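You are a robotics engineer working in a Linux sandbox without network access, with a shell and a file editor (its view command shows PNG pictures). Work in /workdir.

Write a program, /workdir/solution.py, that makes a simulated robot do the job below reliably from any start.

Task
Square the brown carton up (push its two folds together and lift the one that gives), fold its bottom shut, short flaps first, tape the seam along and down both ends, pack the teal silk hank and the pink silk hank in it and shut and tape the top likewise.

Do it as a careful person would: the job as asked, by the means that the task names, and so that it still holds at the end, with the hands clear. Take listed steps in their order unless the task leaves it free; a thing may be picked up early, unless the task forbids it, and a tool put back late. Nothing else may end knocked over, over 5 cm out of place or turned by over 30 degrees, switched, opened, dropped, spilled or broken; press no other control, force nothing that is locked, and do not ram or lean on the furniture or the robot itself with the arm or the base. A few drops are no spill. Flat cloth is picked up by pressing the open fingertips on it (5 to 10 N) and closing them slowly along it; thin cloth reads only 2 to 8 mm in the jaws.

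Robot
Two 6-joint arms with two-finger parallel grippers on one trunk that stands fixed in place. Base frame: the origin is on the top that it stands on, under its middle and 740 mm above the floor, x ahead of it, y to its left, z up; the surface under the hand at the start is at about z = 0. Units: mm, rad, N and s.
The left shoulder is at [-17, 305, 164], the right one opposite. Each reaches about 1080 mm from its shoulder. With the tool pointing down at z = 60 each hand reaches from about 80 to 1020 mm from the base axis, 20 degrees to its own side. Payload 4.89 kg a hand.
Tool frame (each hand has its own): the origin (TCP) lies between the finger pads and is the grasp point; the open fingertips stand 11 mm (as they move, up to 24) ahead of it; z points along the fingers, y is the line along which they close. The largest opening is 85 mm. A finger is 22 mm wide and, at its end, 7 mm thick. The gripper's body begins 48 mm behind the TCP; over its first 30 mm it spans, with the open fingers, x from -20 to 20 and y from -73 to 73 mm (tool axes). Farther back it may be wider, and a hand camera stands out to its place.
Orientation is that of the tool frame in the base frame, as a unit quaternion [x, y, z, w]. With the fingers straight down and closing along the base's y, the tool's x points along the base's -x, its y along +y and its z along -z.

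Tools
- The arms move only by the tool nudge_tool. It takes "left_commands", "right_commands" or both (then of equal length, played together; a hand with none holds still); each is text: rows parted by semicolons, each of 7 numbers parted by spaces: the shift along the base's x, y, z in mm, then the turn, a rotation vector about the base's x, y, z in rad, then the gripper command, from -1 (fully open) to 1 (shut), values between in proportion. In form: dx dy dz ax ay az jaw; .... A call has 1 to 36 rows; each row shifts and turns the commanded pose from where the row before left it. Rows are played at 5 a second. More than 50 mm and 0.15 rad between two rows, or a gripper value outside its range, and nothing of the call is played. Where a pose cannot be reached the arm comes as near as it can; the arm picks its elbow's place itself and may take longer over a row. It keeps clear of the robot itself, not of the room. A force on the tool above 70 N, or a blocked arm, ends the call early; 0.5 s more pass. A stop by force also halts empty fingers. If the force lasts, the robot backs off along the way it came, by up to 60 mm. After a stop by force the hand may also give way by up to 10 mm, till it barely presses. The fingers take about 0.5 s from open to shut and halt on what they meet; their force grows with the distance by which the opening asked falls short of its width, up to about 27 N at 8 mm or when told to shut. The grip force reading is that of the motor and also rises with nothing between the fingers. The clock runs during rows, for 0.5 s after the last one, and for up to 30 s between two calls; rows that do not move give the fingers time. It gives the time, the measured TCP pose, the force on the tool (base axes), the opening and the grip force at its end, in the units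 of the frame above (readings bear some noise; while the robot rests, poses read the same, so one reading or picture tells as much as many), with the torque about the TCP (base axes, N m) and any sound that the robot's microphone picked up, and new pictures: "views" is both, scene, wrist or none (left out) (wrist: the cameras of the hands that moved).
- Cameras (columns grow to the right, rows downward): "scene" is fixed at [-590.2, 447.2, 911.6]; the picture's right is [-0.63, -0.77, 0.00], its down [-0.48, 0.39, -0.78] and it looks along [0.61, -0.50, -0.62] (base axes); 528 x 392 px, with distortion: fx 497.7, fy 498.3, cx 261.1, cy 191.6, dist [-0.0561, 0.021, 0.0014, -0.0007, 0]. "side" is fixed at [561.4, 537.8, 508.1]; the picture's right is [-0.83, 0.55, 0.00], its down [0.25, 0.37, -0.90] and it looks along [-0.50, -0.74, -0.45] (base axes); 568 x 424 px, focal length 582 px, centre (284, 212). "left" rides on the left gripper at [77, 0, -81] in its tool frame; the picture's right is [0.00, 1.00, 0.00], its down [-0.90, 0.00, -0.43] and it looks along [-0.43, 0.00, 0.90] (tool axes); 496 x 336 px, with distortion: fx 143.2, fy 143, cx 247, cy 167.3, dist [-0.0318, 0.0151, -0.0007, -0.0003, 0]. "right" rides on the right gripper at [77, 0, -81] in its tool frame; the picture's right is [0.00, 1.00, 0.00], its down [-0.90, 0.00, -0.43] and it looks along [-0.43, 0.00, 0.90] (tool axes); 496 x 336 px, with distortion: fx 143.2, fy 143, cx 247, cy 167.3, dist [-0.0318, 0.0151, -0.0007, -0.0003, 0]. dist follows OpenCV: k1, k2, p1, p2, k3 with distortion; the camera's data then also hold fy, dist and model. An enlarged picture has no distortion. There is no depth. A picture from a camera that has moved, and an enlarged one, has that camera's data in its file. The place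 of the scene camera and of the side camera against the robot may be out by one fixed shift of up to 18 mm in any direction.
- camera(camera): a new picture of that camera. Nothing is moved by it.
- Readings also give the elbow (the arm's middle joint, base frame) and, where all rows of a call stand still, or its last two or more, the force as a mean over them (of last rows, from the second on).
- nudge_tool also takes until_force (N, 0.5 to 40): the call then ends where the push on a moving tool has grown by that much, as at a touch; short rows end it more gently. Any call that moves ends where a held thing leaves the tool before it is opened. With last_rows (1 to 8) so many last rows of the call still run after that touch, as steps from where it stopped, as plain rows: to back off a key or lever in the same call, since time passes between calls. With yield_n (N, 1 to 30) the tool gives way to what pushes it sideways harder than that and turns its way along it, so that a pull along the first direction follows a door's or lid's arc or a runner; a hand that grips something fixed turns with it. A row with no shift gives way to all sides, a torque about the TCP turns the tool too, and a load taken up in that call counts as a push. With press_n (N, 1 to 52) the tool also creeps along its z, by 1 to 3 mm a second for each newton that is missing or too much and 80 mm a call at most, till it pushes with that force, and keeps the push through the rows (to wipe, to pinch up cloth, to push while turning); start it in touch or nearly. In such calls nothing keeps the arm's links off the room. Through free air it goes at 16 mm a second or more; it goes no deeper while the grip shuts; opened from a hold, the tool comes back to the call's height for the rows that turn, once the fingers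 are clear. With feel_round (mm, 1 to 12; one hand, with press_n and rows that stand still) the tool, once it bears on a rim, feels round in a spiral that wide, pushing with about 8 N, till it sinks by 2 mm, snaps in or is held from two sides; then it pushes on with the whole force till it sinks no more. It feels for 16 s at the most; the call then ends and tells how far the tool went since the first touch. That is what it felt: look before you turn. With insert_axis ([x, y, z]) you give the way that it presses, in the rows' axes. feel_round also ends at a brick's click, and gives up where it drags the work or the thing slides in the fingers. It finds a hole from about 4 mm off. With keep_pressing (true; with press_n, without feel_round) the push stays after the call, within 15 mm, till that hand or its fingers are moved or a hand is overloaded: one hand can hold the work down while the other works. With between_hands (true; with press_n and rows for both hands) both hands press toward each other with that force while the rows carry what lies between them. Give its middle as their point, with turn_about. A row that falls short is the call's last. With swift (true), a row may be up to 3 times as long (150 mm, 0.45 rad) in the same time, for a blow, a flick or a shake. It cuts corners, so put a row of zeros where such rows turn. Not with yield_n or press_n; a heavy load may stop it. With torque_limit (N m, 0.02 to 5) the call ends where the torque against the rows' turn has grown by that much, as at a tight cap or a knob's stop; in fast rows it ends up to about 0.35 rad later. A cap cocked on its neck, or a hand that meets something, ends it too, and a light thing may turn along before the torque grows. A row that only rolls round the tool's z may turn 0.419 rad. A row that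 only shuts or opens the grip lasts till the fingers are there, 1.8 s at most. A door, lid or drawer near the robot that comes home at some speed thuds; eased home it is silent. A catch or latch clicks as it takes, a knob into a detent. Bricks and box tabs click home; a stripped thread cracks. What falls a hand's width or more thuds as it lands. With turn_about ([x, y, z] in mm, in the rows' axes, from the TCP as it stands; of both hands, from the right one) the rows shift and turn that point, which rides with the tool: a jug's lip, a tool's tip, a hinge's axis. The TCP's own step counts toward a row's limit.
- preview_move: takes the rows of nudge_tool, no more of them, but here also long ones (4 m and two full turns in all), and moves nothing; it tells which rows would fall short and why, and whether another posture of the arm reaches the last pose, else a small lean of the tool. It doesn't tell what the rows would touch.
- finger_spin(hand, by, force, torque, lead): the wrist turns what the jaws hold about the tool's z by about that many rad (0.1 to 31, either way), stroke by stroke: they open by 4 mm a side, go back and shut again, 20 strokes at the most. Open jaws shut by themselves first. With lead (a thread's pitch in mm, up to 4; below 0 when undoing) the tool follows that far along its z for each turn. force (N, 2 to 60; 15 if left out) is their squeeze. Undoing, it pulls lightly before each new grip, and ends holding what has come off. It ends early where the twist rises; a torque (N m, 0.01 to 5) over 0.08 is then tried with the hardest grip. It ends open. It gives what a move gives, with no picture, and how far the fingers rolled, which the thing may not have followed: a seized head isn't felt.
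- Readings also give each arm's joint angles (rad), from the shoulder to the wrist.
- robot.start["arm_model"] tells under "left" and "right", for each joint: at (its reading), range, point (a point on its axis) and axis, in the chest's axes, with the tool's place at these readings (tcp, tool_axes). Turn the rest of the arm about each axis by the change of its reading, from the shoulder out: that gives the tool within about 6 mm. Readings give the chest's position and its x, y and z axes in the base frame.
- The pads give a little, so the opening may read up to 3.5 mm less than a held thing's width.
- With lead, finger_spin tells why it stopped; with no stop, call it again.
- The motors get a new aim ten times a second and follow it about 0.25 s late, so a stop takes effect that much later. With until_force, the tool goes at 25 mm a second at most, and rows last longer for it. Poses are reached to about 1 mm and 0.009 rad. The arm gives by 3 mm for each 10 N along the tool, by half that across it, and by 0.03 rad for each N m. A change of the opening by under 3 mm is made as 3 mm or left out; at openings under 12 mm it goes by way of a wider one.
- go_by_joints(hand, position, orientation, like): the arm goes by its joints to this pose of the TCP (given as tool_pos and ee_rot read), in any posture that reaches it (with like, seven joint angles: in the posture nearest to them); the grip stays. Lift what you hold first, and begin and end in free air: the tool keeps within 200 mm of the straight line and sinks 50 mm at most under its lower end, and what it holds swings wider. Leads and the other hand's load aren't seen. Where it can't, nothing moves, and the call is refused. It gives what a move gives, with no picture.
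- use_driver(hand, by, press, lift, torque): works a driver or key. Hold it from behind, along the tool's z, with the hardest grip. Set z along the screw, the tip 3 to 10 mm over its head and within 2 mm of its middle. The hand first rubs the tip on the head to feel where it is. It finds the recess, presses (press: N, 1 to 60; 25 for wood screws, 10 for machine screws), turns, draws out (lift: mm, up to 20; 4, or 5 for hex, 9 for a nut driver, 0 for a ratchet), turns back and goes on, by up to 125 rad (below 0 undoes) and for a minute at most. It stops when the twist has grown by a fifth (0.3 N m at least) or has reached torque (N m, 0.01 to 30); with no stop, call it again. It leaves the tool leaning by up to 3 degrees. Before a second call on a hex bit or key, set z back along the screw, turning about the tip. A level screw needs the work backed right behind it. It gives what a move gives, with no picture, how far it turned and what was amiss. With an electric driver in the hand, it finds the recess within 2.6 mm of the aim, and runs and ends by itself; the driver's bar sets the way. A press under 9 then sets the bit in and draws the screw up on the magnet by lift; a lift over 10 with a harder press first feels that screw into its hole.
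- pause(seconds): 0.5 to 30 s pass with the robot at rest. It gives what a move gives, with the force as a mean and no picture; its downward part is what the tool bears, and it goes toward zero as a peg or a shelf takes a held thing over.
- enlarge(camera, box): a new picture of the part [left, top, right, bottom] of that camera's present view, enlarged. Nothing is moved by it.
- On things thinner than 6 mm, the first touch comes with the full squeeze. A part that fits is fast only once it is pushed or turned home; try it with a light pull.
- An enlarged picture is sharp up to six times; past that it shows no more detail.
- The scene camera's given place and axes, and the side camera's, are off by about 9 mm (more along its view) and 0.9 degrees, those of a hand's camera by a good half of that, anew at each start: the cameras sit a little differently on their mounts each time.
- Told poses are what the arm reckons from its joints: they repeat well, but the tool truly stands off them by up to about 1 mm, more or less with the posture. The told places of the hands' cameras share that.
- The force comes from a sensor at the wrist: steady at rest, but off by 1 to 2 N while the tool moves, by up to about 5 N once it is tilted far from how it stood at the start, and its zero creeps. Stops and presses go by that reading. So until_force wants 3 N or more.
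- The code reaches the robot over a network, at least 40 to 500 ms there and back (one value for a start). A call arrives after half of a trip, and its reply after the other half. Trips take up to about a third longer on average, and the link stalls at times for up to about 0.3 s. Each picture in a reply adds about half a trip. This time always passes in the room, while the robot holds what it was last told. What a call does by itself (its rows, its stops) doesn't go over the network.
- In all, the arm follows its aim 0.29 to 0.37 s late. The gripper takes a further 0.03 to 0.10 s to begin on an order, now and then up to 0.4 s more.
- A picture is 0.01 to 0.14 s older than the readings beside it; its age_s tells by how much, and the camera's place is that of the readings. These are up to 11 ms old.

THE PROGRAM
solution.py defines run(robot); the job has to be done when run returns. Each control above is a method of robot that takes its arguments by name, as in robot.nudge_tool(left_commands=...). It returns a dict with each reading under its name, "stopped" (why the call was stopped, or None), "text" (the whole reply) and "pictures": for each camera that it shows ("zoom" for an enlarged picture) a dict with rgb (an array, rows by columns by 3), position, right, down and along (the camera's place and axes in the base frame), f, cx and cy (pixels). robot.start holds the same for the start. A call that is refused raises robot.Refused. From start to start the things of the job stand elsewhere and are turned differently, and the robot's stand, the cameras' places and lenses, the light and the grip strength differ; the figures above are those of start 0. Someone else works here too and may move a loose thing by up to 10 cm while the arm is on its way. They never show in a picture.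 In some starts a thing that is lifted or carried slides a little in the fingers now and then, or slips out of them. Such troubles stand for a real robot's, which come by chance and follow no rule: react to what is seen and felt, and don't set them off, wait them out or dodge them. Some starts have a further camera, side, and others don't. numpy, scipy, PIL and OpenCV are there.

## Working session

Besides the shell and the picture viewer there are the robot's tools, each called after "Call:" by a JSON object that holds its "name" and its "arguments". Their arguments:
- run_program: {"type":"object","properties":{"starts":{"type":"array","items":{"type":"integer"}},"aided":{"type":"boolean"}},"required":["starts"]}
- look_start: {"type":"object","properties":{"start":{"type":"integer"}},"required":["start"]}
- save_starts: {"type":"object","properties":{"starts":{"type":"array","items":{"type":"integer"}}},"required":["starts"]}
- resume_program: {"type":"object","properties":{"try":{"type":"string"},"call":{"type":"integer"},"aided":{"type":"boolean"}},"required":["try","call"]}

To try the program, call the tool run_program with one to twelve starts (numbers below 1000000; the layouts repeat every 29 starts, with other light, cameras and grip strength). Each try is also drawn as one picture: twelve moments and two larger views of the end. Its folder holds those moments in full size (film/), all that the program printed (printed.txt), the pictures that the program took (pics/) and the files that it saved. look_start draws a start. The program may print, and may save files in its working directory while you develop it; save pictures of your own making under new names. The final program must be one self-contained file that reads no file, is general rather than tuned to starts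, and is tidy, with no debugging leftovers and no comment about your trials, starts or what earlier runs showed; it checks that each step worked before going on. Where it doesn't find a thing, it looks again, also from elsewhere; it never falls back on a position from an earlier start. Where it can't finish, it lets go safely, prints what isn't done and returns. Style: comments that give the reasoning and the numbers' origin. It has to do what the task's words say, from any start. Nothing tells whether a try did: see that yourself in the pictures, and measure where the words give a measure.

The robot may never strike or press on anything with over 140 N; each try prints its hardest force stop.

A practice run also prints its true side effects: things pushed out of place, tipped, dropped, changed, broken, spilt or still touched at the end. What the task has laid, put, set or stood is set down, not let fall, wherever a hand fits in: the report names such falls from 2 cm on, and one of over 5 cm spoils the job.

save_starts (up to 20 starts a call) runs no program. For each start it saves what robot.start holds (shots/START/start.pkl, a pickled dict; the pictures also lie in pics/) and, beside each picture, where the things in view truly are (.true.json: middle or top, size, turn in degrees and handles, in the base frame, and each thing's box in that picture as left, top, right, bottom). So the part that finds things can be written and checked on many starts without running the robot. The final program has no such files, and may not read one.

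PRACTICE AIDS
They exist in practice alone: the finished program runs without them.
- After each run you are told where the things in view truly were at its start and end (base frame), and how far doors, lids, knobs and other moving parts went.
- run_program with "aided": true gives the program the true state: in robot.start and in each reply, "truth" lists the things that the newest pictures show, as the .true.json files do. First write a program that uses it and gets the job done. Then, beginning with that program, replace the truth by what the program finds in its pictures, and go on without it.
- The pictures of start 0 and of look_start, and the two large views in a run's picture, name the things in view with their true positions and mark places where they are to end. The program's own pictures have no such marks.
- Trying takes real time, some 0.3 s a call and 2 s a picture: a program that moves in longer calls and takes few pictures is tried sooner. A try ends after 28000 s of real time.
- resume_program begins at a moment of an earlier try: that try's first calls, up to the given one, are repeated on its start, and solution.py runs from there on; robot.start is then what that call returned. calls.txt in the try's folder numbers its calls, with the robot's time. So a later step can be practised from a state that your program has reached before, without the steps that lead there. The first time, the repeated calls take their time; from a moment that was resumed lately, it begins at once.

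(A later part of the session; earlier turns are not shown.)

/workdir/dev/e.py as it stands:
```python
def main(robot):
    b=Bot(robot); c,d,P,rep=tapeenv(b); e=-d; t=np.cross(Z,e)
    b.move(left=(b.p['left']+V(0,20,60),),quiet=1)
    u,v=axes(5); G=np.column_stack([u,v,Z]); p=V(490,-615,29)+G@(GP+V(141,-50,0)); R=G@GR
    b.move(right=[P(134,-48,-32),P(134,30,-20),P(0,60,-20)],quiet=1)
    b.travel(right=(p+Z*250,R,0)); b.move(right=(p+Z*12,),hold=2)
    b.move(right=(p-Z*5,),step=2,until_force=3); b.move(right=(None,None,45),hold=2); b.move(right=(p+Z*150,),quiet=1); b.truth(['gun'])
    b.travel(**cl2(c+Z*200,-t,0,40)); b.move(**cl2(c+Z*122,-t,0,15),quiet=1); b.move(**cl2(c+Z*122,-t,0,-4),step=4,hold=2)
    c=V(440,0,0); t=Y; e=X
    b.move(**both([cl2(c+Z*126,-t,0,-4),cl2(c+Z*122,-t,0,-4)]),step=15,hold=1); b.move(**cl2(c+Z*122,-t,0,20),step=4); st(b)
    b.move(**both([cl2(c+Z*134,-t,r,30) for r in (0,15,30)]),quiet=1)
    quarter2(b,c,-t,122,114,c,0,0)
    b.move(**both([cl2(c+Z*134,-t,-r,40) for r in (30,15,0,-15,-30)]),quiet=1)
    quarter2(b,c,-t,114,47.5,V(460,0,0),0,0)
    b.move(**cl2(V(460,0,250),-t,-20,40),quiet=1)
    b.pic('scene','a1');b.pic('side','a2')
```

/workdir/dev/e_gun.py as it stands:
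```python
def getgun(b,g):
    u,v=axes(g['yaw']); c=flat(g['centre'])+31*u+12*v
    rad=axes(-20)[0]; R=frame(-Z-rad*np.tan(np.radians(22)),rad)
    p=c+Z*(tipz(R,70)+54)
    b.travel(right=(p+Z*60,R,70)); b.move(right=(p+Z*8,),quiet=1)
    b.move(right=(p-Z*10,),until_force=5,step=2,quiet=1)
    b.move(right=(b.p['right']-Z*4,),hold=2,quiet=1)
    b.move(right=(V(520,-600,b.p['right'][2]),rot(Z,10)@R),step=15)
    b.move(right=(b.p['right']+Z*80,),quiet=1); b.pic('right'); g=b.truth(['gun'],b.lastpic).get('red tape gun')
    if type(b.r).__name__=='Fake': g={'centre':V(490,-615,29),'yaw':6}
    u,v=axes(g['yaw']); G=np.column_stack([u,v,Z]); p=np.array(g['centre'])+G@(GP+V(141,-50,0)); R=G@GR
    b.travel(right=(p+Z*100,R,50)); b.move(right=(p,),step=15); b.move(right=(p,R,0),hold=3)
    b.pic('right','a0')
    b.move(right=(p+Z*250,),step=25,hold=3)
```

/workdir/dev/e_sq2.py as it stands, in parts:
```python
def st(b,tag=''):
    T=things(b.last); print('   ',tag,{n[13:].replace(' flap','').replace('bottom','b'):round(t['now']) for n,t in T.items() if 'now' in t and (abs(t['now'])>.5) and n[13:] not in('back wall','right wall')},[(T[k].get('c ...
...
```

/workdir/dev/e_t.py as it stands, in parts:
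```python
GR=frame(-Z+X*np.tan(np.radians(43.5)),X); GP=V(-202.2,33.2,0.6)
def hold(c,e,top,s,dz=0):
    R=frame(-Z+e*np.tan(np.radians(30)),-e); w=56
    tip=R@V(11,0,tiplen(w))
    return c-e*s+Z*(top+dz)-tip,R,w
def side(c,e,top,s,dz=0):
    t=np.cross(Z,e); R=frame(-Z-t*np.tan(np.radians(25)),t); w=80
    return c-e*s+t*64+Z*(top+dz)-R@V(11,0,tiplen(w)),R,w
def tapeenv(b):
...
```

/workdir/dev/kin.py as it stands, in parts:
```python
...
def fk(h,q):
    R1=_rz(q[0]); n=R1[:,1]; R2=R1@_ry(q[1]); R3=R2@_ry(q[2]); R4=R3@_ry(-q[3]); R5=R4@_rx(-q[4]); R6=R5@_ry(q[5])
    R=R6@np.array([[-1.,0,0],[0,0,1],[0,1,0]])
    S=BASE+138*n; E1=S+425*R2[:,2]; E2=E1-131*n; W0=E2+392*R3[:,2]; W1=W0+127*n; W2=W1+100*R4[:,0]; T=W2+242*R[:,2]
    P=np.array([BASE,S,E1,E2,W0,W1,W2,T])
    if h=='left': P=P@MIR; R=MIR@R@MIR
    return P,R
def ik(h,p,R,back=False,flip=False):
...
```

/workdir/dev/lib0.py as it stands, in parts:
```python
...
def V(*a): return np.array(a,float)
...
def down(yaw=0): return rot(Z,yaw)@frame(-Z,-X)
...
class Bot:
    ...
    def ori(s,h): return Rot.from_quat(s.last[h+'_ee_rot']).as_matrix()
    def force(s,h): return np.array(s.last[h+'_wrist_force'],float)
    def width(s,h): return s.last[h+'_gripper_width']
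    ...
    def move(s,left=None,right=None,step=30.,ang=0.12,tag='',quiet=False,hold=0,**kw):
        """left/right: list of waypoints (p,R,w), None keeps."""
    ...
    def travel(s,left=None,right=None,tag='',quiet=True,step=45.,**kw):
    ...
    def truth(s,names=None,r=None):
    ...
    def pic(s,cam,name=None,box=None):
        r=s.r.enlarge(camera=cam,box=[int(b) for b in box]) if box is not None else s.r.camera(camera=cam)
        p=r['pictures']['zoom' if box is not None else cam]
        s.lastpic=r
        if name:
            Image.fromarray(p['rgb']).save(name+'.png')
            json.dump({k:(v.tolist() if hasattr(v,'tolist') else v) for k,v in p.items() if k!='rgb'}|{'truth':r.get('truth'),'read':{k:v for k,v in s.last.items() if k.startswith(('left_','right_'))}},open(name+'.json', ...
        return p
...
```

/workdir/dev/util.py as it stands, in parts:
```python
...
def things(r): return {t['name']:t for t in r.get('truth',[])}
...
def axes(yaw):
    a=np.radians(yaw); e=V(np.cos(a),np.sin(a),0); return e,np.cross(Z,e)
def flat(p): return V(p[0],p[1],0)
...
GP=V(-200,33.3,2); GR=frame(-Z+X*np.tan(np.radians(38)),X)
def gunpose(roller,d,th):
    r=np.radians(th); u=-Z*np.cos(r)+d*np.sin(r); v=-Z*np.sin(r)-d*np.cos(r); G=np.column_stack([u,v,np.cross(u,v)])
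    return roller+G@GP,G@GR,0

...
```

Call:
{"name": "resume_program", "arguments": {"try": "043_start8", "call": 161, "aided": true}}

```text
start 8: the program ran to its end; ended at 330 s after 2 calls; force stops 0; side effects: none; picture: runs/044_start8/film.png
truly, at the start (base frame, mm): teal silk hank middle [187.0, 208.0, 27.0], turned 5.0 degrees; brown carton inside top [168.0, -72.0, 79.0], turned -95.0 degrees; pink silk hank middle [195.0, 123.0, 27.0], turned 5.0 degrees; carton leaflet middle [504.0, -201.0, 133.0], turned -94.0 degrees; blue towel middle [290.0, 366.0, 26.0], its own corners [[234.0, 280.0, 9.0], [267.0, 335.0, 1.0], [325.0, 450.0, 1.0], [230.0, 330.0, 14.0]], 16% lying open; brown carton left top flap middle [290.0, -47.0, 8.0], turned to 0.0 degrees (shut 90.0, open 0.0); brown carton front top flap middle [291.0, -82.0, 2.0], turned to 0.0 degrees (shut 90.0, open 0.0); brown carton back top flap middle [278.0, -232.0, 11.0], turned to 0.0 degrees (shut 90.0, open 0.0)
truly, at the end (base frame, mm): brown carton middle [432.0, -146.0, 122.0], turned -12.0 degrees; teal silk hank middle [187.0, 208.0, 27.0], turned 5.0 degrees; brown carton inside top [449.0, -71.0, 161.0], turned -12.0 degrees; pink silk hank middle [195.0, 123.0, 27.0], turned 5.0 degrees; brown carton back bottom flap middle [459.0, -25.0, 190.0], turned to 52.7 degrees (shut 90.0, open 0.0); brown carton front bottom flap middle [439.0, -116.0, 190.0], turned to 52.6 degrees (shut 90.0, open 0.0); brown carton left bottom flap middle [377.0, -55.0, 165.0], turned to 87.3 degrees (shut 90.0, open 0.0); brown carton right bottom flap middle [521.0, -86.0, 165.0], turned to 87.3 degrees (shut 90.0, open 0.0); brown carton back wall middle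 [466.0, 4.0, 122.0], turned to 90.2 degrees (shut 90.0, open 0.0); brown carton left wall middle [340.0, -46.0, 122.0], turned to 89.8 degrees (shut 90.0, open 0.0); brown carton right wall middle [558.0, -95.0, 122.0], turned to 89.8 degrees (shut 90.0, open 0.0); brown carton back top flap middle [466.0, 4.0, 38.0], turned to 0.6 degrees (shut 90.0, open 0.0); brown carton left top flap middle [340.0, -46.0, 42.0], turned to 0.0 degrees (shut 90.0, open 0.0); brown carton right top flap middle [558.0, -95.0, 42.0], turned to 0.0 degrees (shut 90.0, open 0.0); brown carton front top flap middle [433.0, -145.0, 38.0], turned to 1.5 degrees (shut 90.0, open 0.0); red tape gun middle [423.0, -588.0, 49.0], turned 39.0 degrees
truly, parts that move: brown carton left top flap turns from 90 (shut) to 0 (open) degrees: 0 at the start, 0 to 0 on the way, 0 at the end; brown carton front top flap turns from 90 (shut) to 0 (open) degrees: 0 at the start, 0 to 1.5 on the way, 1.5 at the end; brown carton back top flap turns from 90 (shut) to 0 (open) degrees: 0 at the start, 0 to 0.6 on the way, 0.6 at the end; brown carton back bottom flap turns from 90 (shut) to 0 (open) degrees: 52.7 at the start, 52.7 to 52.7 on the way, 52.7 at the end; brown carton left bottom flap turns from 90 (shut) to 0 (open) degrees: 87.3 at the start, 87.3 to 87.3 on the way, 87.3 at the end; brown carton back wall turns from 90 (shut) to 0 (open) degrees: 90.2 at the start, 90.2 to 90.2 on the way, 90.2 at the end; brown carton front bottom flap turns from 90 (shut) to 0 (open) degrees: 52.6 at the start, 52.6 to 52.6 on the way, 52.6 at the end; brown carton right bottom flap turns from 90 (shut) to 0 (open) degrees: 87.3 at the start, 87.3 to 87.3 on the way, 87.3 at the end
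```

```bash
cd /workdir/dev; ./show 2
```

```text
runs/044_start8
^^^^^^^^^^^^^^^^^^^^^^^^^^^^^^^^^^^^^^^^^^^^^
  File "solution.py", line 54, in move
    return s.play(seq+[seq[-1]]*hold,tag,quiet,**kw)
           ~~~~~~^^^^^^^^^^^^^^^^^^^^^^^^^^^^^^^^^^^
  File "solution.py", line 91, in play
    W=list(seq[0]); s.check(seq)
                    ~~~~~~~^^^^^
  File "solution.py", line 82, in check
    if margin(q)<0.02: raise RuntimeError(f'unreachable {h} {p} {q if q is None else np.degrees(q)}')
                       ^^^^^^^^^^^^^^^^^^^^^^^^^^^^^^^^^^^^^^^^^^^^^^^^^^^^^^^^^^^^^^^^^^^^^^^^^^^^^^
RuntimeError: unreachable right [ 292.5 -380.4  381.7] None
163 329.7 s pause
05:18:12
```

View /tmp/m.png

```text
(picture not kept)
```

```bash
cd /workdir/dev; cat >> e_t.py <<'E'
def tape(b,c,e,top):
    d=-e; P=lambda s,z,th:gunpose(c+d*s+Z*(top-.5+z),d,th)
    def rep(tag): print(tag,'F(d,w,z)',V(*[(b.force('right')-b.F0)@a for a in (d,np.cross(Z,d),Z)]),b.width('right'))
    b.travel(right=P(-140,60,-5),step=30); b.move(right=P(-138,-57,-5),hold=3,quiet=1); b.F0=b.force('right')
    b.move(right=P(-117,-57,-5),step=4,hold=2,quiet=1); rep('wall')
    b.move(right=P(-117,-4,-5),step=6,hold=1,quiet=1); rep('up')
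    b.move(right=[P(-124,4,-5),P(-120,18,-5),P(-104,18,-5),P(-102,11,-5)],hold=2,quiet=1); rep('corner')
    b.move(right=P(-30,11,-5),step=8,hold=2,quiet=1); rep('half')
    b.move(left=hold(c,e,top,20,60),step=10,quiet=1)
    b.move(left=(b.p['left']+V(0,120,30),),quiet=1)
    b.travel(left=side(c+Y*30,e,top,0,60)); b.move(left=side(c,e,top,0,10),quiet=1); b.move(left=side(c,e,top,0,-10),step=3,hold=2); st(b)
    b.move(right=P(-30,11,-5),quiet=1)
    b.move(right=[P(*a) for a in ((10,10.5,-20),(50,8,-40),(95,5,-54),(112,5,-54))],step=8,hold=2,quiet=1); rep('end')
    b.move(right=[P(*a,-54) for a in ((134,5),(134,-16),(122,-16))],step=5,hold=2,quiet=1); rep('wall2')
    b.move(right=P(122,-57,-54),step=6,hold=2,quiet=1); rep('down')
    b.move(right=P(123.5,-57,-36),ang=.04,hold=2,quiet=1); rep('cut')
    b.move(right=[P(136,-57,-36),P(136,30,-20),P(0,60,-20)],quiet=1)
    b.move(left=(b.p['left']+V(0,20,60),),quiet=1)
    u,v=axes(5); G=np.column_stack([u,v,Z]); p=V(490,-615,29)+G@(GP+V(141,-50,0)); R=G@GR
    b.travel(right=(p+Z*250,R,0),step=30); b.move(right=(p+Z*12,),hold=2)
    b.move(right=(p-Z*5,),step=2,until_force=3); b.move(right=(None,None,45),hold=2); b.move(right=(p+Z*150,),quiet=1); b.truth(['gun'])
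E
python3 - <<'E'
s=open('e.py').read()
s='''def main(robot):
    b=Bot(robot); c,d,P,rep=tapeenv(b); e=-d; t=np.cross(Z,e)
    b.move(left=hold(c,e,169,20,-8),hold=2); st(b)
    b.move(right=(b.p['right']+Z*150,),quiet=1)
    tape(b,c,e,169)
'''+s[s.index("    b.travel(**cl2"):]
open('e.py','w').write(s)
E
./mk lib0.py kin.py util.py e_sq2.py e_t.py e.py; ./dr 8 038
```

```text
dry done
```

Call:
{"name": "resume_program", "arguments": {"try": "037_start8", "call": 108, "aided": true}}

```text
start 8: the program ran to its end; ended at 379 s after 54 calls; force stops 0; side effects: none; picture: runs/045_start8/film.png
truly, at the start (base frame, mm): teal silk hank middle [187.0, 208.0, 27.0], turned 5.0 degrees; brown carton inside top [168.0, -72.0, 79.0], turned -95.0 degrees; pink silk hank middle [195.0, 123.0, 27.0], turned 5.0 degrees; carton leaflet middle [504.0, -201.0, 133.0], turned -94.0 degrees; blue towel middle [290.0, 366.0, 26.0], its own corners [[234.0, 280.0, 9.0], [267.0, 335.0, 1.0], [325.0, 450.0, 1.0], [230.0, 330.0, 14.0]], 16% lying open; brown carton left top flap middle [290.0, -47.0, 8.0], turned to 0.0 degrees (shut 90.0, open 0.0); brown carton front top flap middle [291.0, -82.0, 2.0], turned to 0.0 degrees (shut 90.0, open 0.0); brown carton back top flap middle [278.0, -232.0, 11.0], turned to 0.0 degrees (shut 90.0, open 0.0)
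truly, at the end (base frame, mm): brown carton middle [460.0, -77.0, 114.0], turned 90.0 degrees; teal silk hank middle [187.0, 208.0, 27.0], turned 5.0 degrees; brown carton inside top [421.0, 0.0, 114.0], turned 90.0 degrees; pink silk hank middle [195.0, 123.0, 27.0], turned 5.0 degrees; brown carton right wall middle [460.0, 1.0, 225.0], turned to 89.8 degrees (shut 90.0, open 0.0); brown carton back wall middle [460.0, 77.0, 114.0], turned to 90.2 degrees (shut 90.0, open 0.0); brown carton right bottom flap middle [416.0, 0.0, 187.0], turned to 87.1 degrees (shut 90.0, open 0.0); brown carton right top flap middle [540.0, 1.0, 225.0], turned to 0.0 degrees (shut 90.0, open 0.0); brown carton back top flap middle [544.0, 77.0, 114.0], turned to 0.9 degrees (shut 90.0, open 0.0); brown carton front top flap middle [544.0, -76.0, 114.0], turned to 0.6 degrees (shut 90.0, open 0.0); brown carton front bottom flap middle [391.0, -47.0, 114.0], turned to 51.4 degrees (shut 90.0, open 0.0); brown carton back bottom flap middle [391.0, 47.0, 114.0], turned to 51.5 degrees (shut 90.0, open 0.0); brown carton left bottom flap middle [416.0, 0.0, 40.0], turned to 87.1 degrees (shut 90.0, open 0.0); carton leaflet middle [628.0, 289.0, 133.0], turned -91.0 degrees; brown carton left wall middle [460.0, 0.0, 2.0], turned to 89.8 degrees (shut 90.0, open 0.0); brown carton left top flap middle [540.0, 0.0, 2.0], turned to 0.1 degrees (shut 90.0, open 0.0)
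truly, parts that move: brown carton left top flap turns from 90 (shut) to 0 (open) degrees: 0 at the start, 0 to 0.1 on the way, 0.1 at the end; brown carton front top flap turns from 90 (shut) to 0 (open) degrees: 0 at the start, 0 to 1.5 on the way, 0.6 at the end; brown carton back top flap turns from 90 (shut) to 0 (open) degrees: 0 at the start, 0 to 0.9 on the way, 0.9 at the end; brown carton back bottom flap turns from 90 (shut) to 0 (open) degrees: 89.3 at the start, 51.5 to 90.3 on the way, 51.5 at the end; brown carton front bottom flap turns from 90 (shut) to 0 (open) degrees: 88.9 at the start, 51.4 to 90.3 on the way, 51.4 at the end; brown carton left bottom flap turns from 90 (shut) to 0 (open) degrees: 89.6 at the start, 87.1 to 90 on the way, 87.1 at the end; brown carton right bottom flap turns from 90 (shut) to 0 (open) degrees: 89.6 at the start, 87.1 to 90 on the way, 87.1 at the end; brown carton back wall turns from 90 (shut) to 0 (open) degrees: 90.3 at the start, 90.1 to 90.9 on the way, 90.2 at the end
```

```bash
cd /workdir/dev; W=200 ./show 2
```

```text
runs/045_start8
[254.9]  | l [430.6 -66.3 189.4] e[ 1.6 -0.6  5.6] a0.7 F[ 5.8 -0.6 20.8] w58.9
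     {'back b': 90, 'front b': 90, 'left b': 90, 'right b': 90, 'left wall': 90, 'front top': 2} [([432.0, -146.0, 121.0], -12.0, 90), ([449.0, -71.0, 161.0], -12.0, None)]
[261.1]  | r [ 599.9 -393.2  443.7] e[  -1.  -290.3   10.9] a105.0 F[-0.3  0.3 -0.4] w0.0 STOP stopped in row 17 (right hand): the held thing left the tool; the commanded pose is now the measured one
    >> ['heard: thud']
wall F(d,w,z) [-0.5 -0.  -0.3] 0.0
up F(d,w,z) [ 0.1  0.1 -0.7] 0.0
corner F(d,w,z) [-0.4  0.3 -0.1] 0.0
half F(d,w,z) [-0.6 -0.1 -0.6] 0.0
[287.4]  | l [462.3 -11.3 182.8] e[ 0.7 -0.5  5.2] a0.2 F[-2.4  1.5 21.5] w83.8
     {'back b': 90, 'right b': 90, 'left b': 90, 'front b': 53, 'left wall': 90, 'front top': 1} [([433.0, -144.0, 122.0], -12.0, 90), ([449.0, -69.0, 161.0], -12.0, None)]
end F(d,w,z) [-1.2  0.2 -0.8] 0.0
wall2 F(d,w,z) [-0.  -0.3 -1.7] 0.0
down F(d,w,z) [-0.4 -0.1 -0.5] 0.0
cut F(d,w,z) [ 0.1  0.  -1.3] 0.0
[311.2]  | l [461.8   9.4 233. ] e[ 0.2  0.2 -4.6] a0.4 F[0.9 2.  0. ] w80.0 STOP stopped in row 3 (left hand): the held thing left the tool; the commanded pose is now the measured one
[322.0]  | r [ 429.9 -636.9   41.6] e[-0.6  0.2  0. ] a0.2 F[ 0.4  0.2 -0.6] w0.0
[324.8]  | r [ 430.4 -637.4   25. ] e[-0.1 -0.3  0.4] a0.2 F[ 0.5 -0.2 -0.2] w0.0 TOUCH
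[326.3]  | r [ 430.3 -637.5   25.2] e[-0.1 -0.1  0.2] a0.1 F[ 0.5  0.1 -0.8] w45.4
    T  red tape gun: [676.0, -470.0, 58.0] yaw104.0 tilt90;
[339.0]  | l [469.5  24.  131.1] e[1.3 3.5 0.7] a0.2 F[ 1.9 14.3  0.7] w70.4 | r [ 429.2 -163.2  130.6] e[-0.6 -2.7  0.2] a0.5 F[ -2.9 -10.4   0.9] w70.4
[341.3]  | l [440.9  96.2 131.1] e[0.9 3.7 0.7] a0.2 F[ 1.3 14.6  0. ] w70.7 | r [440.5 -95.2 130.8] e[ 0.5 -2.7  0.4] a0.4 F[ -0.9 -11.7  -0.2] w70.1
[343.2]  | l [440.4 116.8 131.2] e[0.4 0.3 0.8] a0.3 F[0.6 2.1 0.2] w70.1 | r [ 439.5 -116.2  130.8] e[-0.5  0.3  0.4] a0.6 F[-0.2  1.5 -0.1] w69.4
     {'back b': 52, 'front b': 52, 'front top': 1, 'left b': 88, 'right b': 88, 'left wall': 89} [([439.0, -77.0, 122.0], 0.0, 90), ([439.0, 0.0, 161.0], 0.0, None)]
[349.6]  | l [446.4  95.8 128.3] e[0.5 3.3 0.4] a0.3 F[-1.  18.4  0.4] w70.7 | r [446.3 -95.5 128. ] e[ 0.4 -3.   0.1] a0.3 F[  0.4 -12.6   0.6] w70.1
    clamped {'back b': 52, 'front b': 52, 'front top': 1, 'right b': 88, 'left b': 88, 'left wall': 89} [([440.0, -76.0, 122.0], 0.0, 90), ([440.0, 0.0, 162.0], 0.0, None)]
[354.1]  | l [434.   96.4 128.6] e[-0.1  3.9  0.7] a0.1 F[ 1.5 15.5 -1.4] w70.7 | r [434.  -95.  128.7] e[-0.1 -2.5  0.8] a0.6 F[  0.7 -11.5  -0.7] w70.1
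    turned {'back b': 52, 'front b': 52, 'front top': 1, 'right b': 88, 'left b': 88, 'left wall': 89} [([440.0, -76.0, 122.0], 83.0, 90)]
    free {'front top': 1, 'back b': 52, 'front b': 52, 'right b': 88, 'left b': 88, 'left wall': 89} [([439.0, -77.0, 114.0], 89.0, 91)]
[366.1]  | l [446.6  95.9 119.8] e[ 0.7  3.4 -0.1] a0.5 F[-1.1 17.6  0.7] w70.4 | r [447.4 -95.6 119.9] e[ 1.5 -3.1 -0. ] a0.5 F[  0.7 -11.8  -0.2] w70.1
    clamped {'front top': 1, 'back b': 52, 'front b': 52, 'right b': 87, 'left b': 87, 'left wall': 90} [([440.0, -76.0, 114.0], 37.0, 90)]
[370.6]  | l [454.   95.7  63.9] e[-0.1  3.2  2.5] a0.6 F[ 0.6 15.4  4.3] w72.3 | r [454.6 -95.1  64.3] e[ 0.5 -2.6  2.9] a0.7 F[ -1.3 -11.7   4.1] w72.3
    turned {'front b': 52, 'back b': 52, 'left b': 87, 'front top': 1, 'left wall': 90, 'right b': 87} [([461.0, -77.0, 114.0], 104.0, 90)]
[373.3]  | l [454.6 100.9  53.8] e[ 0.5 -1.6  0.4] a0.3 F[ 2.2  2.4 -1.1] w70.1 | r [454.2 -99.9  53.2] e[ 0.1  2.6 -0.2] a0.1 F[ 0.1  1.2 -1.1] w69.4 STOP stopped in row 4 (left hand): the held thing
    free {'front top': 1, 'front b': 51, 'back b': 52, 'left b': 87, 'left wall': 90, 'right b': 87} [([460.0, -77.0, 114.0], 90.0, 90)]
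162 379.3 s pause
05:21:06
```

View /tmp/m.png

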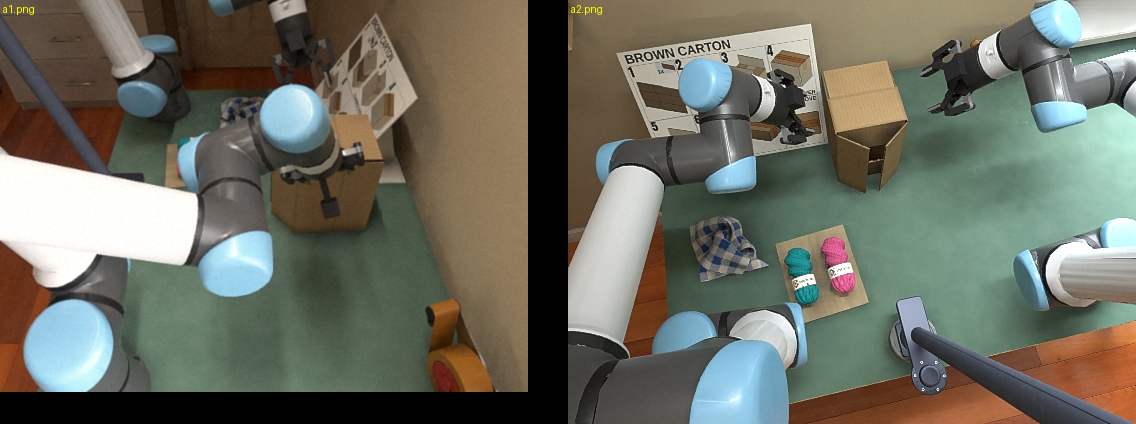

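```bash
cd /workdir/dev; cp e.py e_flip.py; cat > e.py <<'E'
def main(robot):
    b=Bot(robot); c,d,P,rep=tapeenv(b); e=-d; b.goon=False
    def hub(tag):
        im=b.pic('right')['rgb'].astype(int); m=((im[...,0]>1.45*im[...,1])&(im[...,1]<1.35*im[...,2]+8)&(im[...,0]>50)).astype(np.uint8); m[150:]=0; m[:,:130]=0; m[:,300:]=0
        n,l,s,cc=cv2.connectedComponentsWithStats(m); k=1+s[1:,4].argmax() if n>1 else 0
        print(tag,b.last['t'],s[k],'w',b.width('right'),b.last['right_finger_force'],'Tq(tool)',(b.ori('right').T@b.last['right_wrist_torque']*100).round(),'g(tool)',(b.ori('right').T@-Z*10).round())
    hub('start')
    b.move(right=(b.p['right']+Z*150,),quiet=1); hub('up')
    q0=ik('right',b.p['right'],b.R['right']); q1=ik('right',*P(-140,60,-5)[:2]); print(np.degrees(q0),np.degrees(q1))
    F=lambda k:(lambda P,R:(P[-1],R,0))(*fk('right',q0+(q1-q0)*k))
    for k in np.linspace(.1,1,10): b.travel(right=F(k)); hub('%.1f'%k)
    for k in (0,1,0,1,0,1): b.travel(right=F(k)); hub('%.1f'%k)
E
./mk lib0.py kin.py util.py e_sq2.py e_t.py e.py
```

```text
(no output)
```

Call:
{"name": "resume_program", "arguments": {"try": "037_start8", "call": 108, "aided": true}}

```text
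start 8: the program ran to its end; ended at 257 s after 3 calls; force stops 0; side effects: post carton back bottom is still touched; post carton front bottom is still touched; picture: runs/046_start8/film.png
truly, at the start (base frame, mm): teal silk hank middle [187.0, 208.0, 27.0], turned 5.0 degrees; brown carton inside top [168.0, -72.0, 79.0], turned -95.0 degrees; pink silk hank middle [195.0, 123.0, 27.0], turned 5.0 degrees; carton leaflet middle [504.0, -201.0, 133.0], turned -94.0 degrees; blue towel middle [290.0, 366.0, 26.0], its own corners [[234.0, 280.0, 9.0], [267.0, 335.0, 1.0], [325.0, 450.0, 1.0], [230.0, 330.0, 14.0]], 16% lying open; brown carton left top flap middle [290.0, -47.0, 8.0], turned to 0.0 degrees (shut 90.0, open 0.0); brown carton front top flap middle [291.0, -82.0, 2.0], turned to 0.0 degrees (shut 90.0, open 0.0); brown carton back top flap middle [278.0, -232.0, 11.0], turned to 0.0 degrees (shut 90.0, open 0.0)
truly, at the end (base frame, mm): brown carton middle [433.0, -145.0, 121.0], turned -12.0 degrees; teal silk hank middle [187.0, 208.0, 27.0], turned 5.0 degrees; brown carton inside top [449.0, -70.0, 161.0], turned -12.0 degrees; pink silk hank middle [195.0, 123.0, 27.0], turned 5.0 degrees; brown carton back bottom flap middle [458.0, -33.0, 170.0], turned to 86.1 degrees (shut 90.0, open 0.0); brown carton front bottom flap middle [441.0, -108.0, 170.0], turned to 85.5 degrees (shut 90.0, open 0.0); brown carton left bottom flap middle [377.0, -55.0, 164.0], turned to 89.4 degrees (shut 90.0, open 0.0); brown carton right bottom flap middle [521.0, -86.0, 164.0], turned to 89.5 degrees (shut 90.0, open 0.0); brown carton back wall middle [466.0, 5.0, 121.0], turned to 90.3 degrees (shut 90.0, open 0.0);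 brown carton left wall middle [340.0, -46.0, 121.0], turned to 89.7 degrees (shut 90.0, open 0.0); brown carton right wall middle [559.0, -94.0, 121.0], turned to 89.7 degrees (shut 90.0, open 0.0); brown carton front top flap middle [433.0, -144.0, 38.0], turned to 1.3 degrees (shut 90.0, open 0.0); brown carton left top flap middle [340.0, -46.0, 42.0], turned to 0.0 degrees (shut 90.0, open 0.0); brown carton right top flap middle [559.0, -95.0, 42.0], turned to 0.0 degrees (shut 90.0, open 0.0); order board middle [191.0, 165.0, 3.0], turned -85.0 degrees; red tape gun middle [513.0, -729.0, 29.0], turned 62.0 degrees
truly, parts that move: brown carton left top flap turns from 90 (shut) to 0 (open) degrees: 0 at the start, 0 to 0 on the way, 0 at the end; brown carton front top flap turns from 90 (shut) to 0 (open) degrees: 0 at the start, 0 to 1.3 on the way, 1.3 at the end; brown carton back top flap turns from 90 (shut) to 0 (open) degrees: 0 at the start, 0 to 0 on the way, 0 at the end; brown carton back bottom flap turns from 90 (shut) to 0 (open) degrees: 89.3 at the start, 86.1 to 89.3 on the way, 86.1 at the end; brown carton front bottom flap turns from 90 (shut) to 0 (open) degrees: 88.9 at the start, 85.5 to 88.9 on the way, 85.5 at the end; brown carton left bottom flap turns from 90 (shut) to 0 (open) degrees: 89.6 at the start, 89.4 to 89.6 on the way, 89.4 at the end; brown carton right bottom flap turns from 90 (shut) to 0 (open) degrees: 89.6 at the start, 89.5 to 89.6 on the way, 89.5 at the end; brown carton back wall turns from 90 (shut) to 0 (open) degrees: 90.3 at the start, 90.3 to 90.3 on the way, 90.3 at the end
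```

```bash
cd /workdir/dev; W=200 ./show 2
```

```text
runs/046_start8
start 253.6 [ 165   54   91   72 3756] w 22.1 25.8 Tq(tool) [ -3. -28.  -0.] g(tool) [-6.  0.  8.]
[255.7]  | r [ 435.  -636.9  407.4] e[ -0.3  -0.6 -23.6] a0.6 F[ 0.6  0.1 -1.2] w0.0 STOP stopped in row 5 (right hand): the held thing left the tool; the commanded pose is now the measured one
    >> ['heard: thud']
n
    b.move(right=(b.p['right']+Z*150,),quiet=1); hub('up')
    ~~~~~~^^^^^^^^^^^^^^^^^^^^^^^^^^^^^^^^^^^^^
  File "solution.py", line 54, in move
    return s.play(seq+[seq[-1]]*hold,tag,quiet,**kw)
           ~~~~~~^^^^^^^^^^^^^^^^^^^^^^^^^^^^^^^^^^^
  File "solution.py", line 114, in play
    if 'as much as was asked' not in s.last['stopped']: raise RuntimeError(s.last['stopped'])
                                                        ^^^^^^^^^^^^^^^^^^^^^^^^^^^^^^^^^^^^^
RuntimeError: stopped in row 5 (right hand): the held thing left the tool; the commanded pose is now the measured one
111 256.8 s pause
05:22:02
```

```bash
cd /workdir/dev; cat > e.py <<'E'
def main(robot):
    b=Bot(robot); T=things(robot.start)
    def hub():
        im=b.pic('right')['rgb'].astype(int); m=((im[...,0]>1.45*im[...,1])&(im[...,1]<1.35*im[...,2]+8)&(im[...,0]>50)).astype(np.uint8); m[150:]=0; m[:,:130]=0; m[:,300:]=0
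        n,l,s,cc=cv2.connectedComponentsWithStats(m); k=1+s[1:,4].argmax() if n>1 else 0
        return '%d,%d'%(s[k,0]+s[k,2],s[k,1]+s[k,3])
    import io,contextlib
    out=[]
    with contextlib.redirect_stdout(io.StringIO()):
      try:
        b.move(right=(flat(b.p['right'])+Z*340,),quiet=1); b.travel(right=(V(400,-600,300),down(0)))
        b.pic('right'); getgun(b,things(b.lastpic)['red tape gun'],50); b.goon=False
        out.append('lift@%d'%b.last['t'])
        for k in range(24):
            try: b.move(right=(V(400,-680,90) if k%2 else V(480,-640,170),),step=30,quiet=1); out.append(hub())
            except RuntimeError as ex:
                out.append('DROP@%d'%b.last['t']); b.goon=True; b.move(right=(V(430,-640,250),None,60)); b.pic('right'); g=things(b.lastpic)['red tape gun']; out.append(str((g['centre'],g['yaw'],g['tilt'])))
                if g['tilt']>5: break
                u,v=axes(g['yaw']); G=np.column_stack([u,v,Z]); p=np.array(g['centre'])+G@(GP+V(141,-50,0)); R=G@GR
                b.travel(right=(p+Z*100,R,50)); b.move(right=(p,),step=15); b.move(right=(p,R,0),hold=3); b.move(right=(p+Z*50,)); b.move(right=(None,GR)); b.goon=False
      except Exception as ex: out.append(str(ex))
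    print(' '.join(out),b.last['t'])
E
sed -i 's/def getgun(b,g):/def getgun(b,g,up=250):/; s/p+Z\*250,),step=25/p+Z*up,),step=25/' e_gun.py
./mk lib0.py kin.py util.py e_sq2.py e_gun.py e.py
```

```text
(no output)
```

Call:
{"name": "run_program", "arguments": {"starts": [8,1,2,3,4,5], "aided": true}}

```text
start 8: the program ran to its end; ended at 73 s after 65 calls; force stops 0; side effects: post gun is still touched; picture: runs/047_start8/film.png
truly, at the start (base frame, mm): teal silk hank middle [187.0, 208.0, 27.0], turned 5.0 degrees; brown carton inside top [168.0, -72.0, 79.0], turned -95.0 degrees; pink silk hank middle [195.0, 123.0, 27.0], turned 5.0 degrees; carton leaflet middle [504.0, -201.0, 133.0], turned -94.0 degrees; blue towel middle [290.0, 366.0, 26.0], its own corners [[234.0, 280.0, 9.0], [267.0, 335.0, 1.0], [325.0, 450.0, 1.0], [230.0, 330.0, 14.0]], 16% lying open; brown carton left top flap middle [290.0, -47.0, 8.0], turned to 0.0 degrees (shut 90.0, open 0.0); brown carton front top flap middle [291.0, -82.0, 2.0], turned to 0.0 degrees (shut 90.0, open 0.0); brown carton back top flap middle [278.0, -232.0, 11.0], turned to 0.0 degrees (shut 90.0, open 0.0)
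truly, at the end (base frame, mm): teal silk hank middle [187.0, 208.0, 27.0], turned 5.0 degrees; brown carton inside top [168.0, -72.0, 79.0], turned -95.0 degrees; pink silk hank middle [195.0, 123.0, 27.0], turned 5.0 degrees; red tape gun middle [457.0, -657.0, 76.0], turned 5.0 degrees; blue towel middle [290.0, 366.0, 26.0], its own corners [[234.0, 280.0, 9.0], [267.0, 335.0, 1.0], [325.0, 450.0, 1.0], [230.0, 330.0, 14.0]], 16% lying open; brown carton right top flap middle [271.0, -266.0, 4.0], turned to -0.0 degrees (shut 90.0, open 0.0)
truly, parts that move: brown carton left top flap turns from 90 (shut) to 0 (open) degrees: 0 at the start, 0 to 0 on the way, 0 at the end; brown carton front top flap turns from 90 (shut) to 0 (open) degrees: 0 at the start, 0 to 0 on the way, 0 at the end; brown carton back top flap turns from 90 (shut) to 0 (open) degrees: 0 at the start, 0 to 0 on the way, 0 at the end; brown carton right wall turns from 90 (shut) to 0 (open) degrees: 2 at the start, 2 to 2 on the way, 2 at the end; brown carton right bottom flap turns from 90 (shut) to 0 (open) degrees: -0 at the start, -0 to -0 on the way, -0 at the end; brown carton right top flap turns from 90 (shut) to 0 (open) degrees: -0 at the start, -0 to -0 on the way, -0 at the end; brown carton back wall turns from 90 (shut) to 0 (open) degrees: 178 at the start, 178 to 178 on the way, 178 at the end; brown carton back bottom flap turns from 90 (shut) to 0 (open) degrees: 0 at the start, 0 to 0 on the way, 0 at the end

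start 1: the program ran to its end; ended at 102 s after 71 calls; force stops 0; side effects: post gun is still touched; picture: runs/047_start1/film.png
truly, at the start (base frame, mm): brown carton middle [180.0, -176.0, 2.0], turned -76.0 degrees; teal silk hank middle [229.0, 68.0, 27.0], turned -160.0 degrees; brown carton inside top [142.0, -186.0, 79.0], turned -76.0 degrees; pink silk hank middle [200.0, 149.0, 27.0], turned -160.0 degrees; carton leaflet middle [468.0, -302.0, 133.0], turned -84.0 degrees; brown carton left top flap middle [249.0, -122.0, 8.0], turned to 0.0 degrees (shut 90.0, open 0.0); brown carton front top flap middle [261.0, -155.0, 2.0], turned to 0.0 degrees (shut 90.0, open 0.0); order board middle [214.0, 108.0, 3.0], turned 110.0 degrees; brown carton left wall middle [171.0, -142.0, 8.0], turned to 2.0 degrees (shut 90.0, open 0.0); brown carton back top flap middle [298.0, -300.0, 11.0], turned to 0.0 degrees (shut 90.0, open 0.0)
truly, at the end (base frame, mm): brown carton middle [180.0, -176.0, 2.0], turned -76.0 degrees; teal silk hank middle [229.0, 68.0, 27.0], turned -160.0 degrees; brown carton inside top [142.0, -186.0, 79.0], turned -76.0 degrees; pink silk hank middle [200.0, 149.0, 27.0], turned -160.0 degrees; red tape gun middle [460.0, -662.0, 83.0], turned 0.0 degrees; carton leaflet middle [468.0, -302.0, 133.0], turned -84.0 degrees; brown carton right top flap middle [303.0, -335.0, 4.0], turned to -0.0 degrees (shut 90.0, open 0.0); brown carton left top flap middle [249.0, -122.0, 8.0], turned to 0.0 degrees (shut 90.0, open 0.0); brown carton right wall middle [226.0, -355.0, 4.0], turned to 2.0 degrees (shut 90.0, open 0.0); brown carton front top flap middle [261.0, -155.0, 2.0], turned to 0.0 degrees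 (shut 90.0, open 0.0); brown carton back top flap middle [298.0, -300.0, 11.0], turned to 0.0 degrees (shut 90.0, open 0.0); order board middle [214.0, 108.0, 3.0], turned 110.0 degrees; brown carton back wall middle [217.0, -321.0, 11.0], turned to 178.0 degrees (shut 90.0, open 0.0); brown carton left wall middle [171.0, -142.0, 8.0], turned to 2.0 degrees (shut 90.0, open 0.0); brown carton back bottom flap middle [136.0, -342.0, 11.0], turned to 0.0 degrees (shut 90.0, open 0.0)
truly, parts that move: brown carton left top flap turns from 90 (shut) to 0 (open) degrees: 0 at the start, 0 to 0 on the way, 0 at the end; brown carton front top flap turns from 90 (shut) to 0 (open) degrees: 0 at the start, 0 to 0 on the way, 0 at the end; brown carton left wall turns from 90 (shut) to 0 (open) degrees: 2 at the start, 2 to 2 on the way, 2 at the end; brown carton back top flap turns from 90 (shut) to 0 (open) degrees: 0 at the start, 0 to 0 on the way, 0 at the end; left window sash turns from 0 (shut) to 80 (open) degrees: 0 at the start, 0 to 0 on the way, 0 at the end; brown carton back wall turns from 90 (shut) to 0 (open) degrees: 178 at the start, 178 to 178 on the way, 178 at the end; brown carton right top flap turns from 90 (shut) to 0 (open) degrees: -0 at the start, -0 to -0 on the way, -0 at the end; brown carton right wall turns from 90 (shut) to 0 (open) degrees: 2 at the start, 2 to 2 on the way, 2 at the end

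start 2: the program ran to its end; ended at 93 s after 71 calls; force stops 0; side effects: post gun is still touched; picture: runs/047_start2/film.png
truly, at the start (base frame, mm): brown carton middle [163.0, -174.0, 2.0], turned -84.0 degrees; teal silk hank middle [243.0, 109.0, 27.0], turned -79.0 degrees; brown carton inside top [124.0, -178.0, 79.0], turned -84.0 degrees; pink silk hank middle [159.0, 92.0, 27.0], turned -79.0 degrees; carton leaflet middle [494.0, -242.0, 133.0], turned -99.0 degrees; red tape gun middle [183.0, -546.0, 29.0], turned -2.0 degrees; brown carton back top flap middle [262.0, -314.0, 11.0], turned to 0.0 degrees (shut 90.0, open 0.0); brown carton back wall middle [179.0, -323.0, 11.0], turned to 178.0 degrees (shut 90.0, open 0.0)
truly, at the end (base frame, mm): brown carton middle [163.0, -174.0, 2.0], turned -84.0 degrees; teal silk hank middle [243.0, 109.0, 27.0], turned -79.0 degrees; brown carton inside top [124.0, -178.0, 79.0], turned -84.0 degrees; pink silk hank middle [159.0, 92.0, 27.0], turned -79.0 degrees; red tape gun middle [460.0, -663.0, 82.0], turned 0.0 degrees; brown carton right top flap middle [262.0, -349.0, 4.0], turned to -0.0 degrees (shut 90.0, open 0.0); carton leaflet middle [494.0, -242.0, 133.0], turned -99.0 degrees; brown carton back top flap middle [262.0, -314.0, 11.0], turned to 0.0 degrees (shut 90.0, open 0.0); brown carton back wall middle [179.0, -323.0, 11.0], turned to 178.0 degrees (shut 90.0, open 0.0)
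truly, parts that move: brown carton back top flap turns from 90 (shut) to 0 (open) degrees: 0 at the start, 0 to 0 on the way, 0 at the end; brown carton back wall turns from 90 (shut) to 0 (open) degrees: 178 at the start, 178 to 178 on the way, 178 at the end; brown carton right top flap turns from 90 (shut) to 0 (open) degrees: -0 at the start, -0 to -0 on the way, -0 at the end; brown carton right wall turns from 90 (shut) to 0 (open) degrees: 2 at the start, 2 to 2 on the way, 2 at the end; brown carton back bottom flap turns from 90 (shut) to 0 (open) degrees: 0 at the start, 0 to 0 on the way, 0 at the end; brown carton front top flap turns from 90 (shut) to 0 (open) degrees: 0 at the start, 0 to 0 on the way, 0 at the end; brown carton front bottom flap turns from 90 (shut) to 0 (open) degrees: 0 at the start, 0 to 0 on the way, 0 at the end; brown carton left wall turns from 90 (shut) to 0 (open) degrees: 2 at the start, 2 to 2 on the way, 2 at the end

start 3: the program ran to its end; ended at 80 s after 65 calls; force stops 0; side effects: post gun is still touched; picture: runs/047_start3/film.png
truly, at the start (base frame, mm): brown carton middle [95.0, -197.0, 2.0], turned -67.0 degrees; teal silk hank middle [112.0, 214.0, 27.0], turned 3.0 degrees; brown carton inside top [59.0, -213.0, 79.0], turned -67.0 degrees; pink silk hank middle [117.0, 128.0, 27.0], turned 3.0 degrees; carton leaflet middle [474.0, -265.0, 133.0], turned -91.0 degrees; red tape gun middle [159.0, -586.0, 29.0], turned 3.0 degrees; brown carton left top flap middle [155.0, -134.0, 8.0], turned to 0.0 degrees (shut 90.0, open 0.0); brown carton front top flap middle [172.0, -164.0, 2.0], turned to 0.0 degrees (shut 90.0, open 0.0)
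truly, at the end (base frame, mm): brown carton middle [95.0, -197.0, 2.0], turned -67.0 degrees; teal silk hank middle [112.0, 214.0, 27.0], turned 3.0 degrees; brown carton inside top [59.0, -213.0, 79.0], turned -67.0 degrees; pink silk hank middle [117.0, 128.0, 27.0], turned 3.0 degrees; red tape gun middle [455.0, -649.0, 84.0], turned 13.0 degrees; carton leaflet middle [474.0, -265.0, 133.0], turned -91.0 degrees; dowel rack middle [405.0, -760.0, -264.0], turned -90.0 degrees; stave rack middle [380.0, -530.0, -264.0], turned -90.0 degrees; brown carton right top flap middle [242.0, -336.0, 4.0], turned to -0.0 degrees (shut 90.0, open 0.0); brown carton right wall middle [168.0, -368.0, 4.0], turned to 2.0 degrees (shut 90.0, open 0.0); brown carton left top flap middle [155.0, -134.0, 8.0], turned to 0.0 degrees (shut 90.0, open 0.0); brown carton back top flap middle [231.0, -302.0, 11.0], turned to 0.0 degrees (shut 90.0, open 0.0); brown carton front top flap middle [172.0, -164.0, 2.0], turned to 0.0 degrees (shut 90.0, open 0.0); brown carton back wall middle [154.0, -335.0, 11.0], turned to 178.0 degrees (shut 90.0, open 0.0)
truly, parts that move: brown carton left top flap turns from 90 (shut) to 0 (open) degrees: 0 at the start, 0 to 0 on the way, 0 at the end; brown carton front top flap turns from 90 (shut) to 0 (open) degrees: 0 at the start, 0 to 0 on the way, 0 at the end; brown carton right top flap turns from 90 (shut) to 0 (open) degrees: -0 at the start, -0 to -0 on the way, -0 at the end; brown carton right wall turns from 90 (shut) to 0 (open) degrees: 2 at the start, 2 to 2 on the way, 2 at the end; brown carton back top flap turns from 90 (shut) to 0 (open) degrees: 0 at the start, 0 to 0 on the way, 0 at the end; brown carton back bottom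 flap turns from 90 (shut) to 0 (open) degrees: 0 at the start, 0 to 0 on the way, 0 at the end; brown carton back wall turns from 90 (shut) to 0 (open) degrees: 178 at the start, 178 to 178 on the way, 178 at the end; brown carton front bottom flap turns from 90 (shut) to 0 (open) degrees: 0 at the start, 0 to 0 on the way, 0 at the end

start 4: the program ran to its end; ended at 72 s after 64 calls; force stops 0; side effects: post gun is still touched; picture: runs/047_start4/film.png
truly, at the start (base frame, mm): brown carton middle [168.0, -131.0, 2.0], turned -111.0 degrees; teal silk hank middle [232.0, 165.0, 27.0], turned -63.0 degrees; brown carton inside top [131.0, -117.0, 79.0], turned -111.0 degrees; pink silk hank middle [156.0, 126.0, 27.0], turned -63.0 degrees; carton leaflet middle [503.0, -190.0, 133.0], turned -106.0 degrees; blue towel middle [290.0, 366.0, 26.0], its own corners [[234.0, 280.0, 9.0], [267.0, 335.0, 1.0], [325.0, 450.0, 1.0], [230.0, 330.0, 14.0]], 16% lying open; brown carton back top flap middle [192.0, -301.0, 11.0], turned to 0.0 degrees (shut 90.0, open 0.0); brown carton front top flap middle [246.0, -161.0, 2.0], turned to 0.0 degrees (shut 90.0, open 0.0); brown carton left top flap middle [255.0, -127.0, 8.0], turned to 0.0 degrees (shut 90.0, open 0.0)
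truly, at the end (base frame, mm): brown carton middle [168.0, -131.0, 2.0], turned -111.0 degrees; teal silk hank middle [232.0, 165.0, 27.0], turned -63.0 degrees; brown carton inside top [131.0, -117.0, 79.0], turned -111.0 degrees; pink silk hank middle [156.0, 126.0, 27.0], turned -63.0 degrees; red tape gun middle [457.0, -654.0, 87.0], turned 8.0 degrees; blue towel middle [290.0, 366.0, 26.0], its own corners [[234.0, 280.0, 9.0], [267.0, 335.0, 1.0], [325.0, 450.0, 1.0], [230.0, 330.0, 14.0]], 16% lying open; brown carton back top flap middle [192.0, -301.0, 11.0], turned to 0.0 degrees (shut 90.0, open 0.0)
truly, parts that move: brown carton back top flap turns from 90 (shut) to 0 (open) degrees: 0 at the start, 0 to 0 on the way, 0 at the end; brown carton front top flap turns from 90 (shut) to 0 (open) degrees: 0 at the start, 0 to 0 on the way, 0 at the end; brown carton left top flap turns from 90 (shut) to 0 (open) degrees: 0 at the start, 0 to 0 on the way, 0 at the end; brown carton right top flap turns from 90 (shut) to 0 (open) degrees: -0 at the start, -0 to -0 on the way, -0 at the end; brown carton back wall turns from 90 (shut) to 0 (open) degrees: 178 at the start, 178 to 178 on the way, 178 at the end; brown carton back bottom flap turns from 90 (shut) to 0 (open) degrees: 0 at the start, 0 to 0 on the way, 0 at the end

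start 5: the program ran to its end; ended at 92 s after 65 calls; force stops 0; side effects: post gun is still touched; picture: runs/047_start5/film.png
truly, at the start (base frame, mm): brown carton middle [115.0, -170.0, 2.0], turned -90.0 degrees; teal silk hank middle [240.0, 187.0, 27.0], turned -15.0 degrees; brown carton inside top [75.0, -170.0, 79.0], turned -90.0 degrees; pink silk hank middle [218.0, 104.0, 27.0], turned -15.0 degrees; carton leaflet middle [480.0, -200.0, 133.0], turned -90.0 degrees; brown carton right top flap middle [195.0, -355.0, 4.0], turned to -0.0 degrees (shut 90.0, open 0.0); brown carton back top flap middle [199.0, -320.0, 11.0], turned to 0.0 degrees (shut 90.0, open 0.0); red tape gun middle [151.0, -570.0, 29.0], turned 0.0 degrees
truly, at the end (base frame, mm): brown carton middle [115.0, -170.0, 2.0], turned -90.0 degrees; teal silk hank middle [240.0, 187.0, 27.0], turned -15.0 degrees; brown carton inside top [75.0, -170.0, 79.0], turned -90.0 degrees; pink silk hank middle [218.0, 104.0, 27.0], turned -15.0 degrees; red tape gun middle [456.0, -654.0, 75.0], turned 9.0 degrees; carton leaflet middle [480.0, -200.0, 133.0], turned -90.0 degrees; brown carton right top flap middle [195.0, -355.0, 4.0], turned to -0.0 degrees (shut 90.0, open 0.0); brown carton back top flap middle [199.0, -320.0, 11.0], turned to 0.0 degrees (shut 90.0, open 0.0)
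truly, parts that move: brown carton right top flap turns from 90 (shut) to 0 (open) degrees: -0 at the start, -0 to -0 on the way, -0 at the end; brown carton back top flap turns from 90 (shut) to 0 (open) degrees: 0 at the start, 0 to 0 on the way, 0 at the end; brown carton back wall turns from 90 (shut) to 0 (open) degrees: 178 at the start, 178 to 178 on the way, 178 at the end; brown carton back bottom flap turns from 90 (shut) to 0 (open) degrees: 0 at the start, 0 to 0 on the way, 0 at the end; brown carton front top flap turns from 90 (shut) to 0 (open) degrees: 0 at the start, 0 to 0 on the way, 0 at the end; brown carton front bottom flap turns from 90 (shut) to 0 (open) degrees: 0 at the start, 0 to 0 on the way, 0 at the end; brown carton left top flap turns from 90 (shut) to 0 (open) degrees: 0 at the start, 0 to 0 on the way, 0 at the end; brown carton left wall turns from 90 (shut) to 0 (open) degrees: 2 at the start, 2 to 2 on the way, 2 at the end
```

```bash
cd /workdir; for d in $(ls -d runs/* | sort -V | tail -6); do echo $d; grep -v '^ *$' $d/printed.txt; done
```

```text
runs/047_start1
lift@34 258,120 227,120 240,120 227,120 257,120 227,120 231,120 227,120 258,120 227,120 231,120 227,120 258,120 258,120 232,120 229,120 258,120 227,120 DROP@77 ([487.0, -706.0, 29.0], 7.0, 0) 239,120 252,120 239,120 258,120 257,120 99.9
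runs/047_start2
lift@31 256,126 256,127 256,126 256,127 256,126 256,121 256,126 256,127 256,126 256,127 256,126 256,127 256,126 257,127 256,126 256,127 256,126 256,127 256,126 DROP@71 ([482.0, -732.0, 29.0], 34.0, 0) 257,126 257,127 257,126 257,127 91.7
runs/047_start3
lift@32 256,126 255,126 255,126 255,126 255,126 255,126 255,125 255,125 255,125 255,125 255,125 255,125 255,125 255,125 255,125 255,125 255,125 255,125 255,125 255,125 255,125 255,125 255,125 255,125 78.1
runs/047_start4
lift@30 257,116 221,116 257,116 202,116 257,116 221,116 257,116 221,116 257,116 217,115 257,116 256,116 257,116 221,116 257,112 213,116 257,116 217,116 257,116 213,116 257,116 217,116 257,116 217,116 70.6
runs/047_start5
lift@34 230,125 230,125 230,125 230,125 231,128 231,127 231,129 231,128 231,129 231,128 231,129 231,127 231,129 231,128 231,129 231,127 231,129 231,127 231,129 231,127 231,129 231,129 231,129 231,126 89.7
runs/047_start8
lift@32 242,125 216,126 243,125 227,126 242,125 228,126 242,125 227,126 231,118 211,129 232,117 211,129 224,99 211,129 225,95 212,129 232,117 212,129 237,129 212,129 224,94 212,129 223,99 214,129 71.6
```

```bash
cd /workdir/dev; sed -i 's/range(24)/range(200)/; s/; out.append(hub())/; out+=[hub()] if k%10==0 else []/' e.py; ./mk lib0.py kin.py util.py e_sq2.py e_gun.py e.py
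```

```text
(no output)
```

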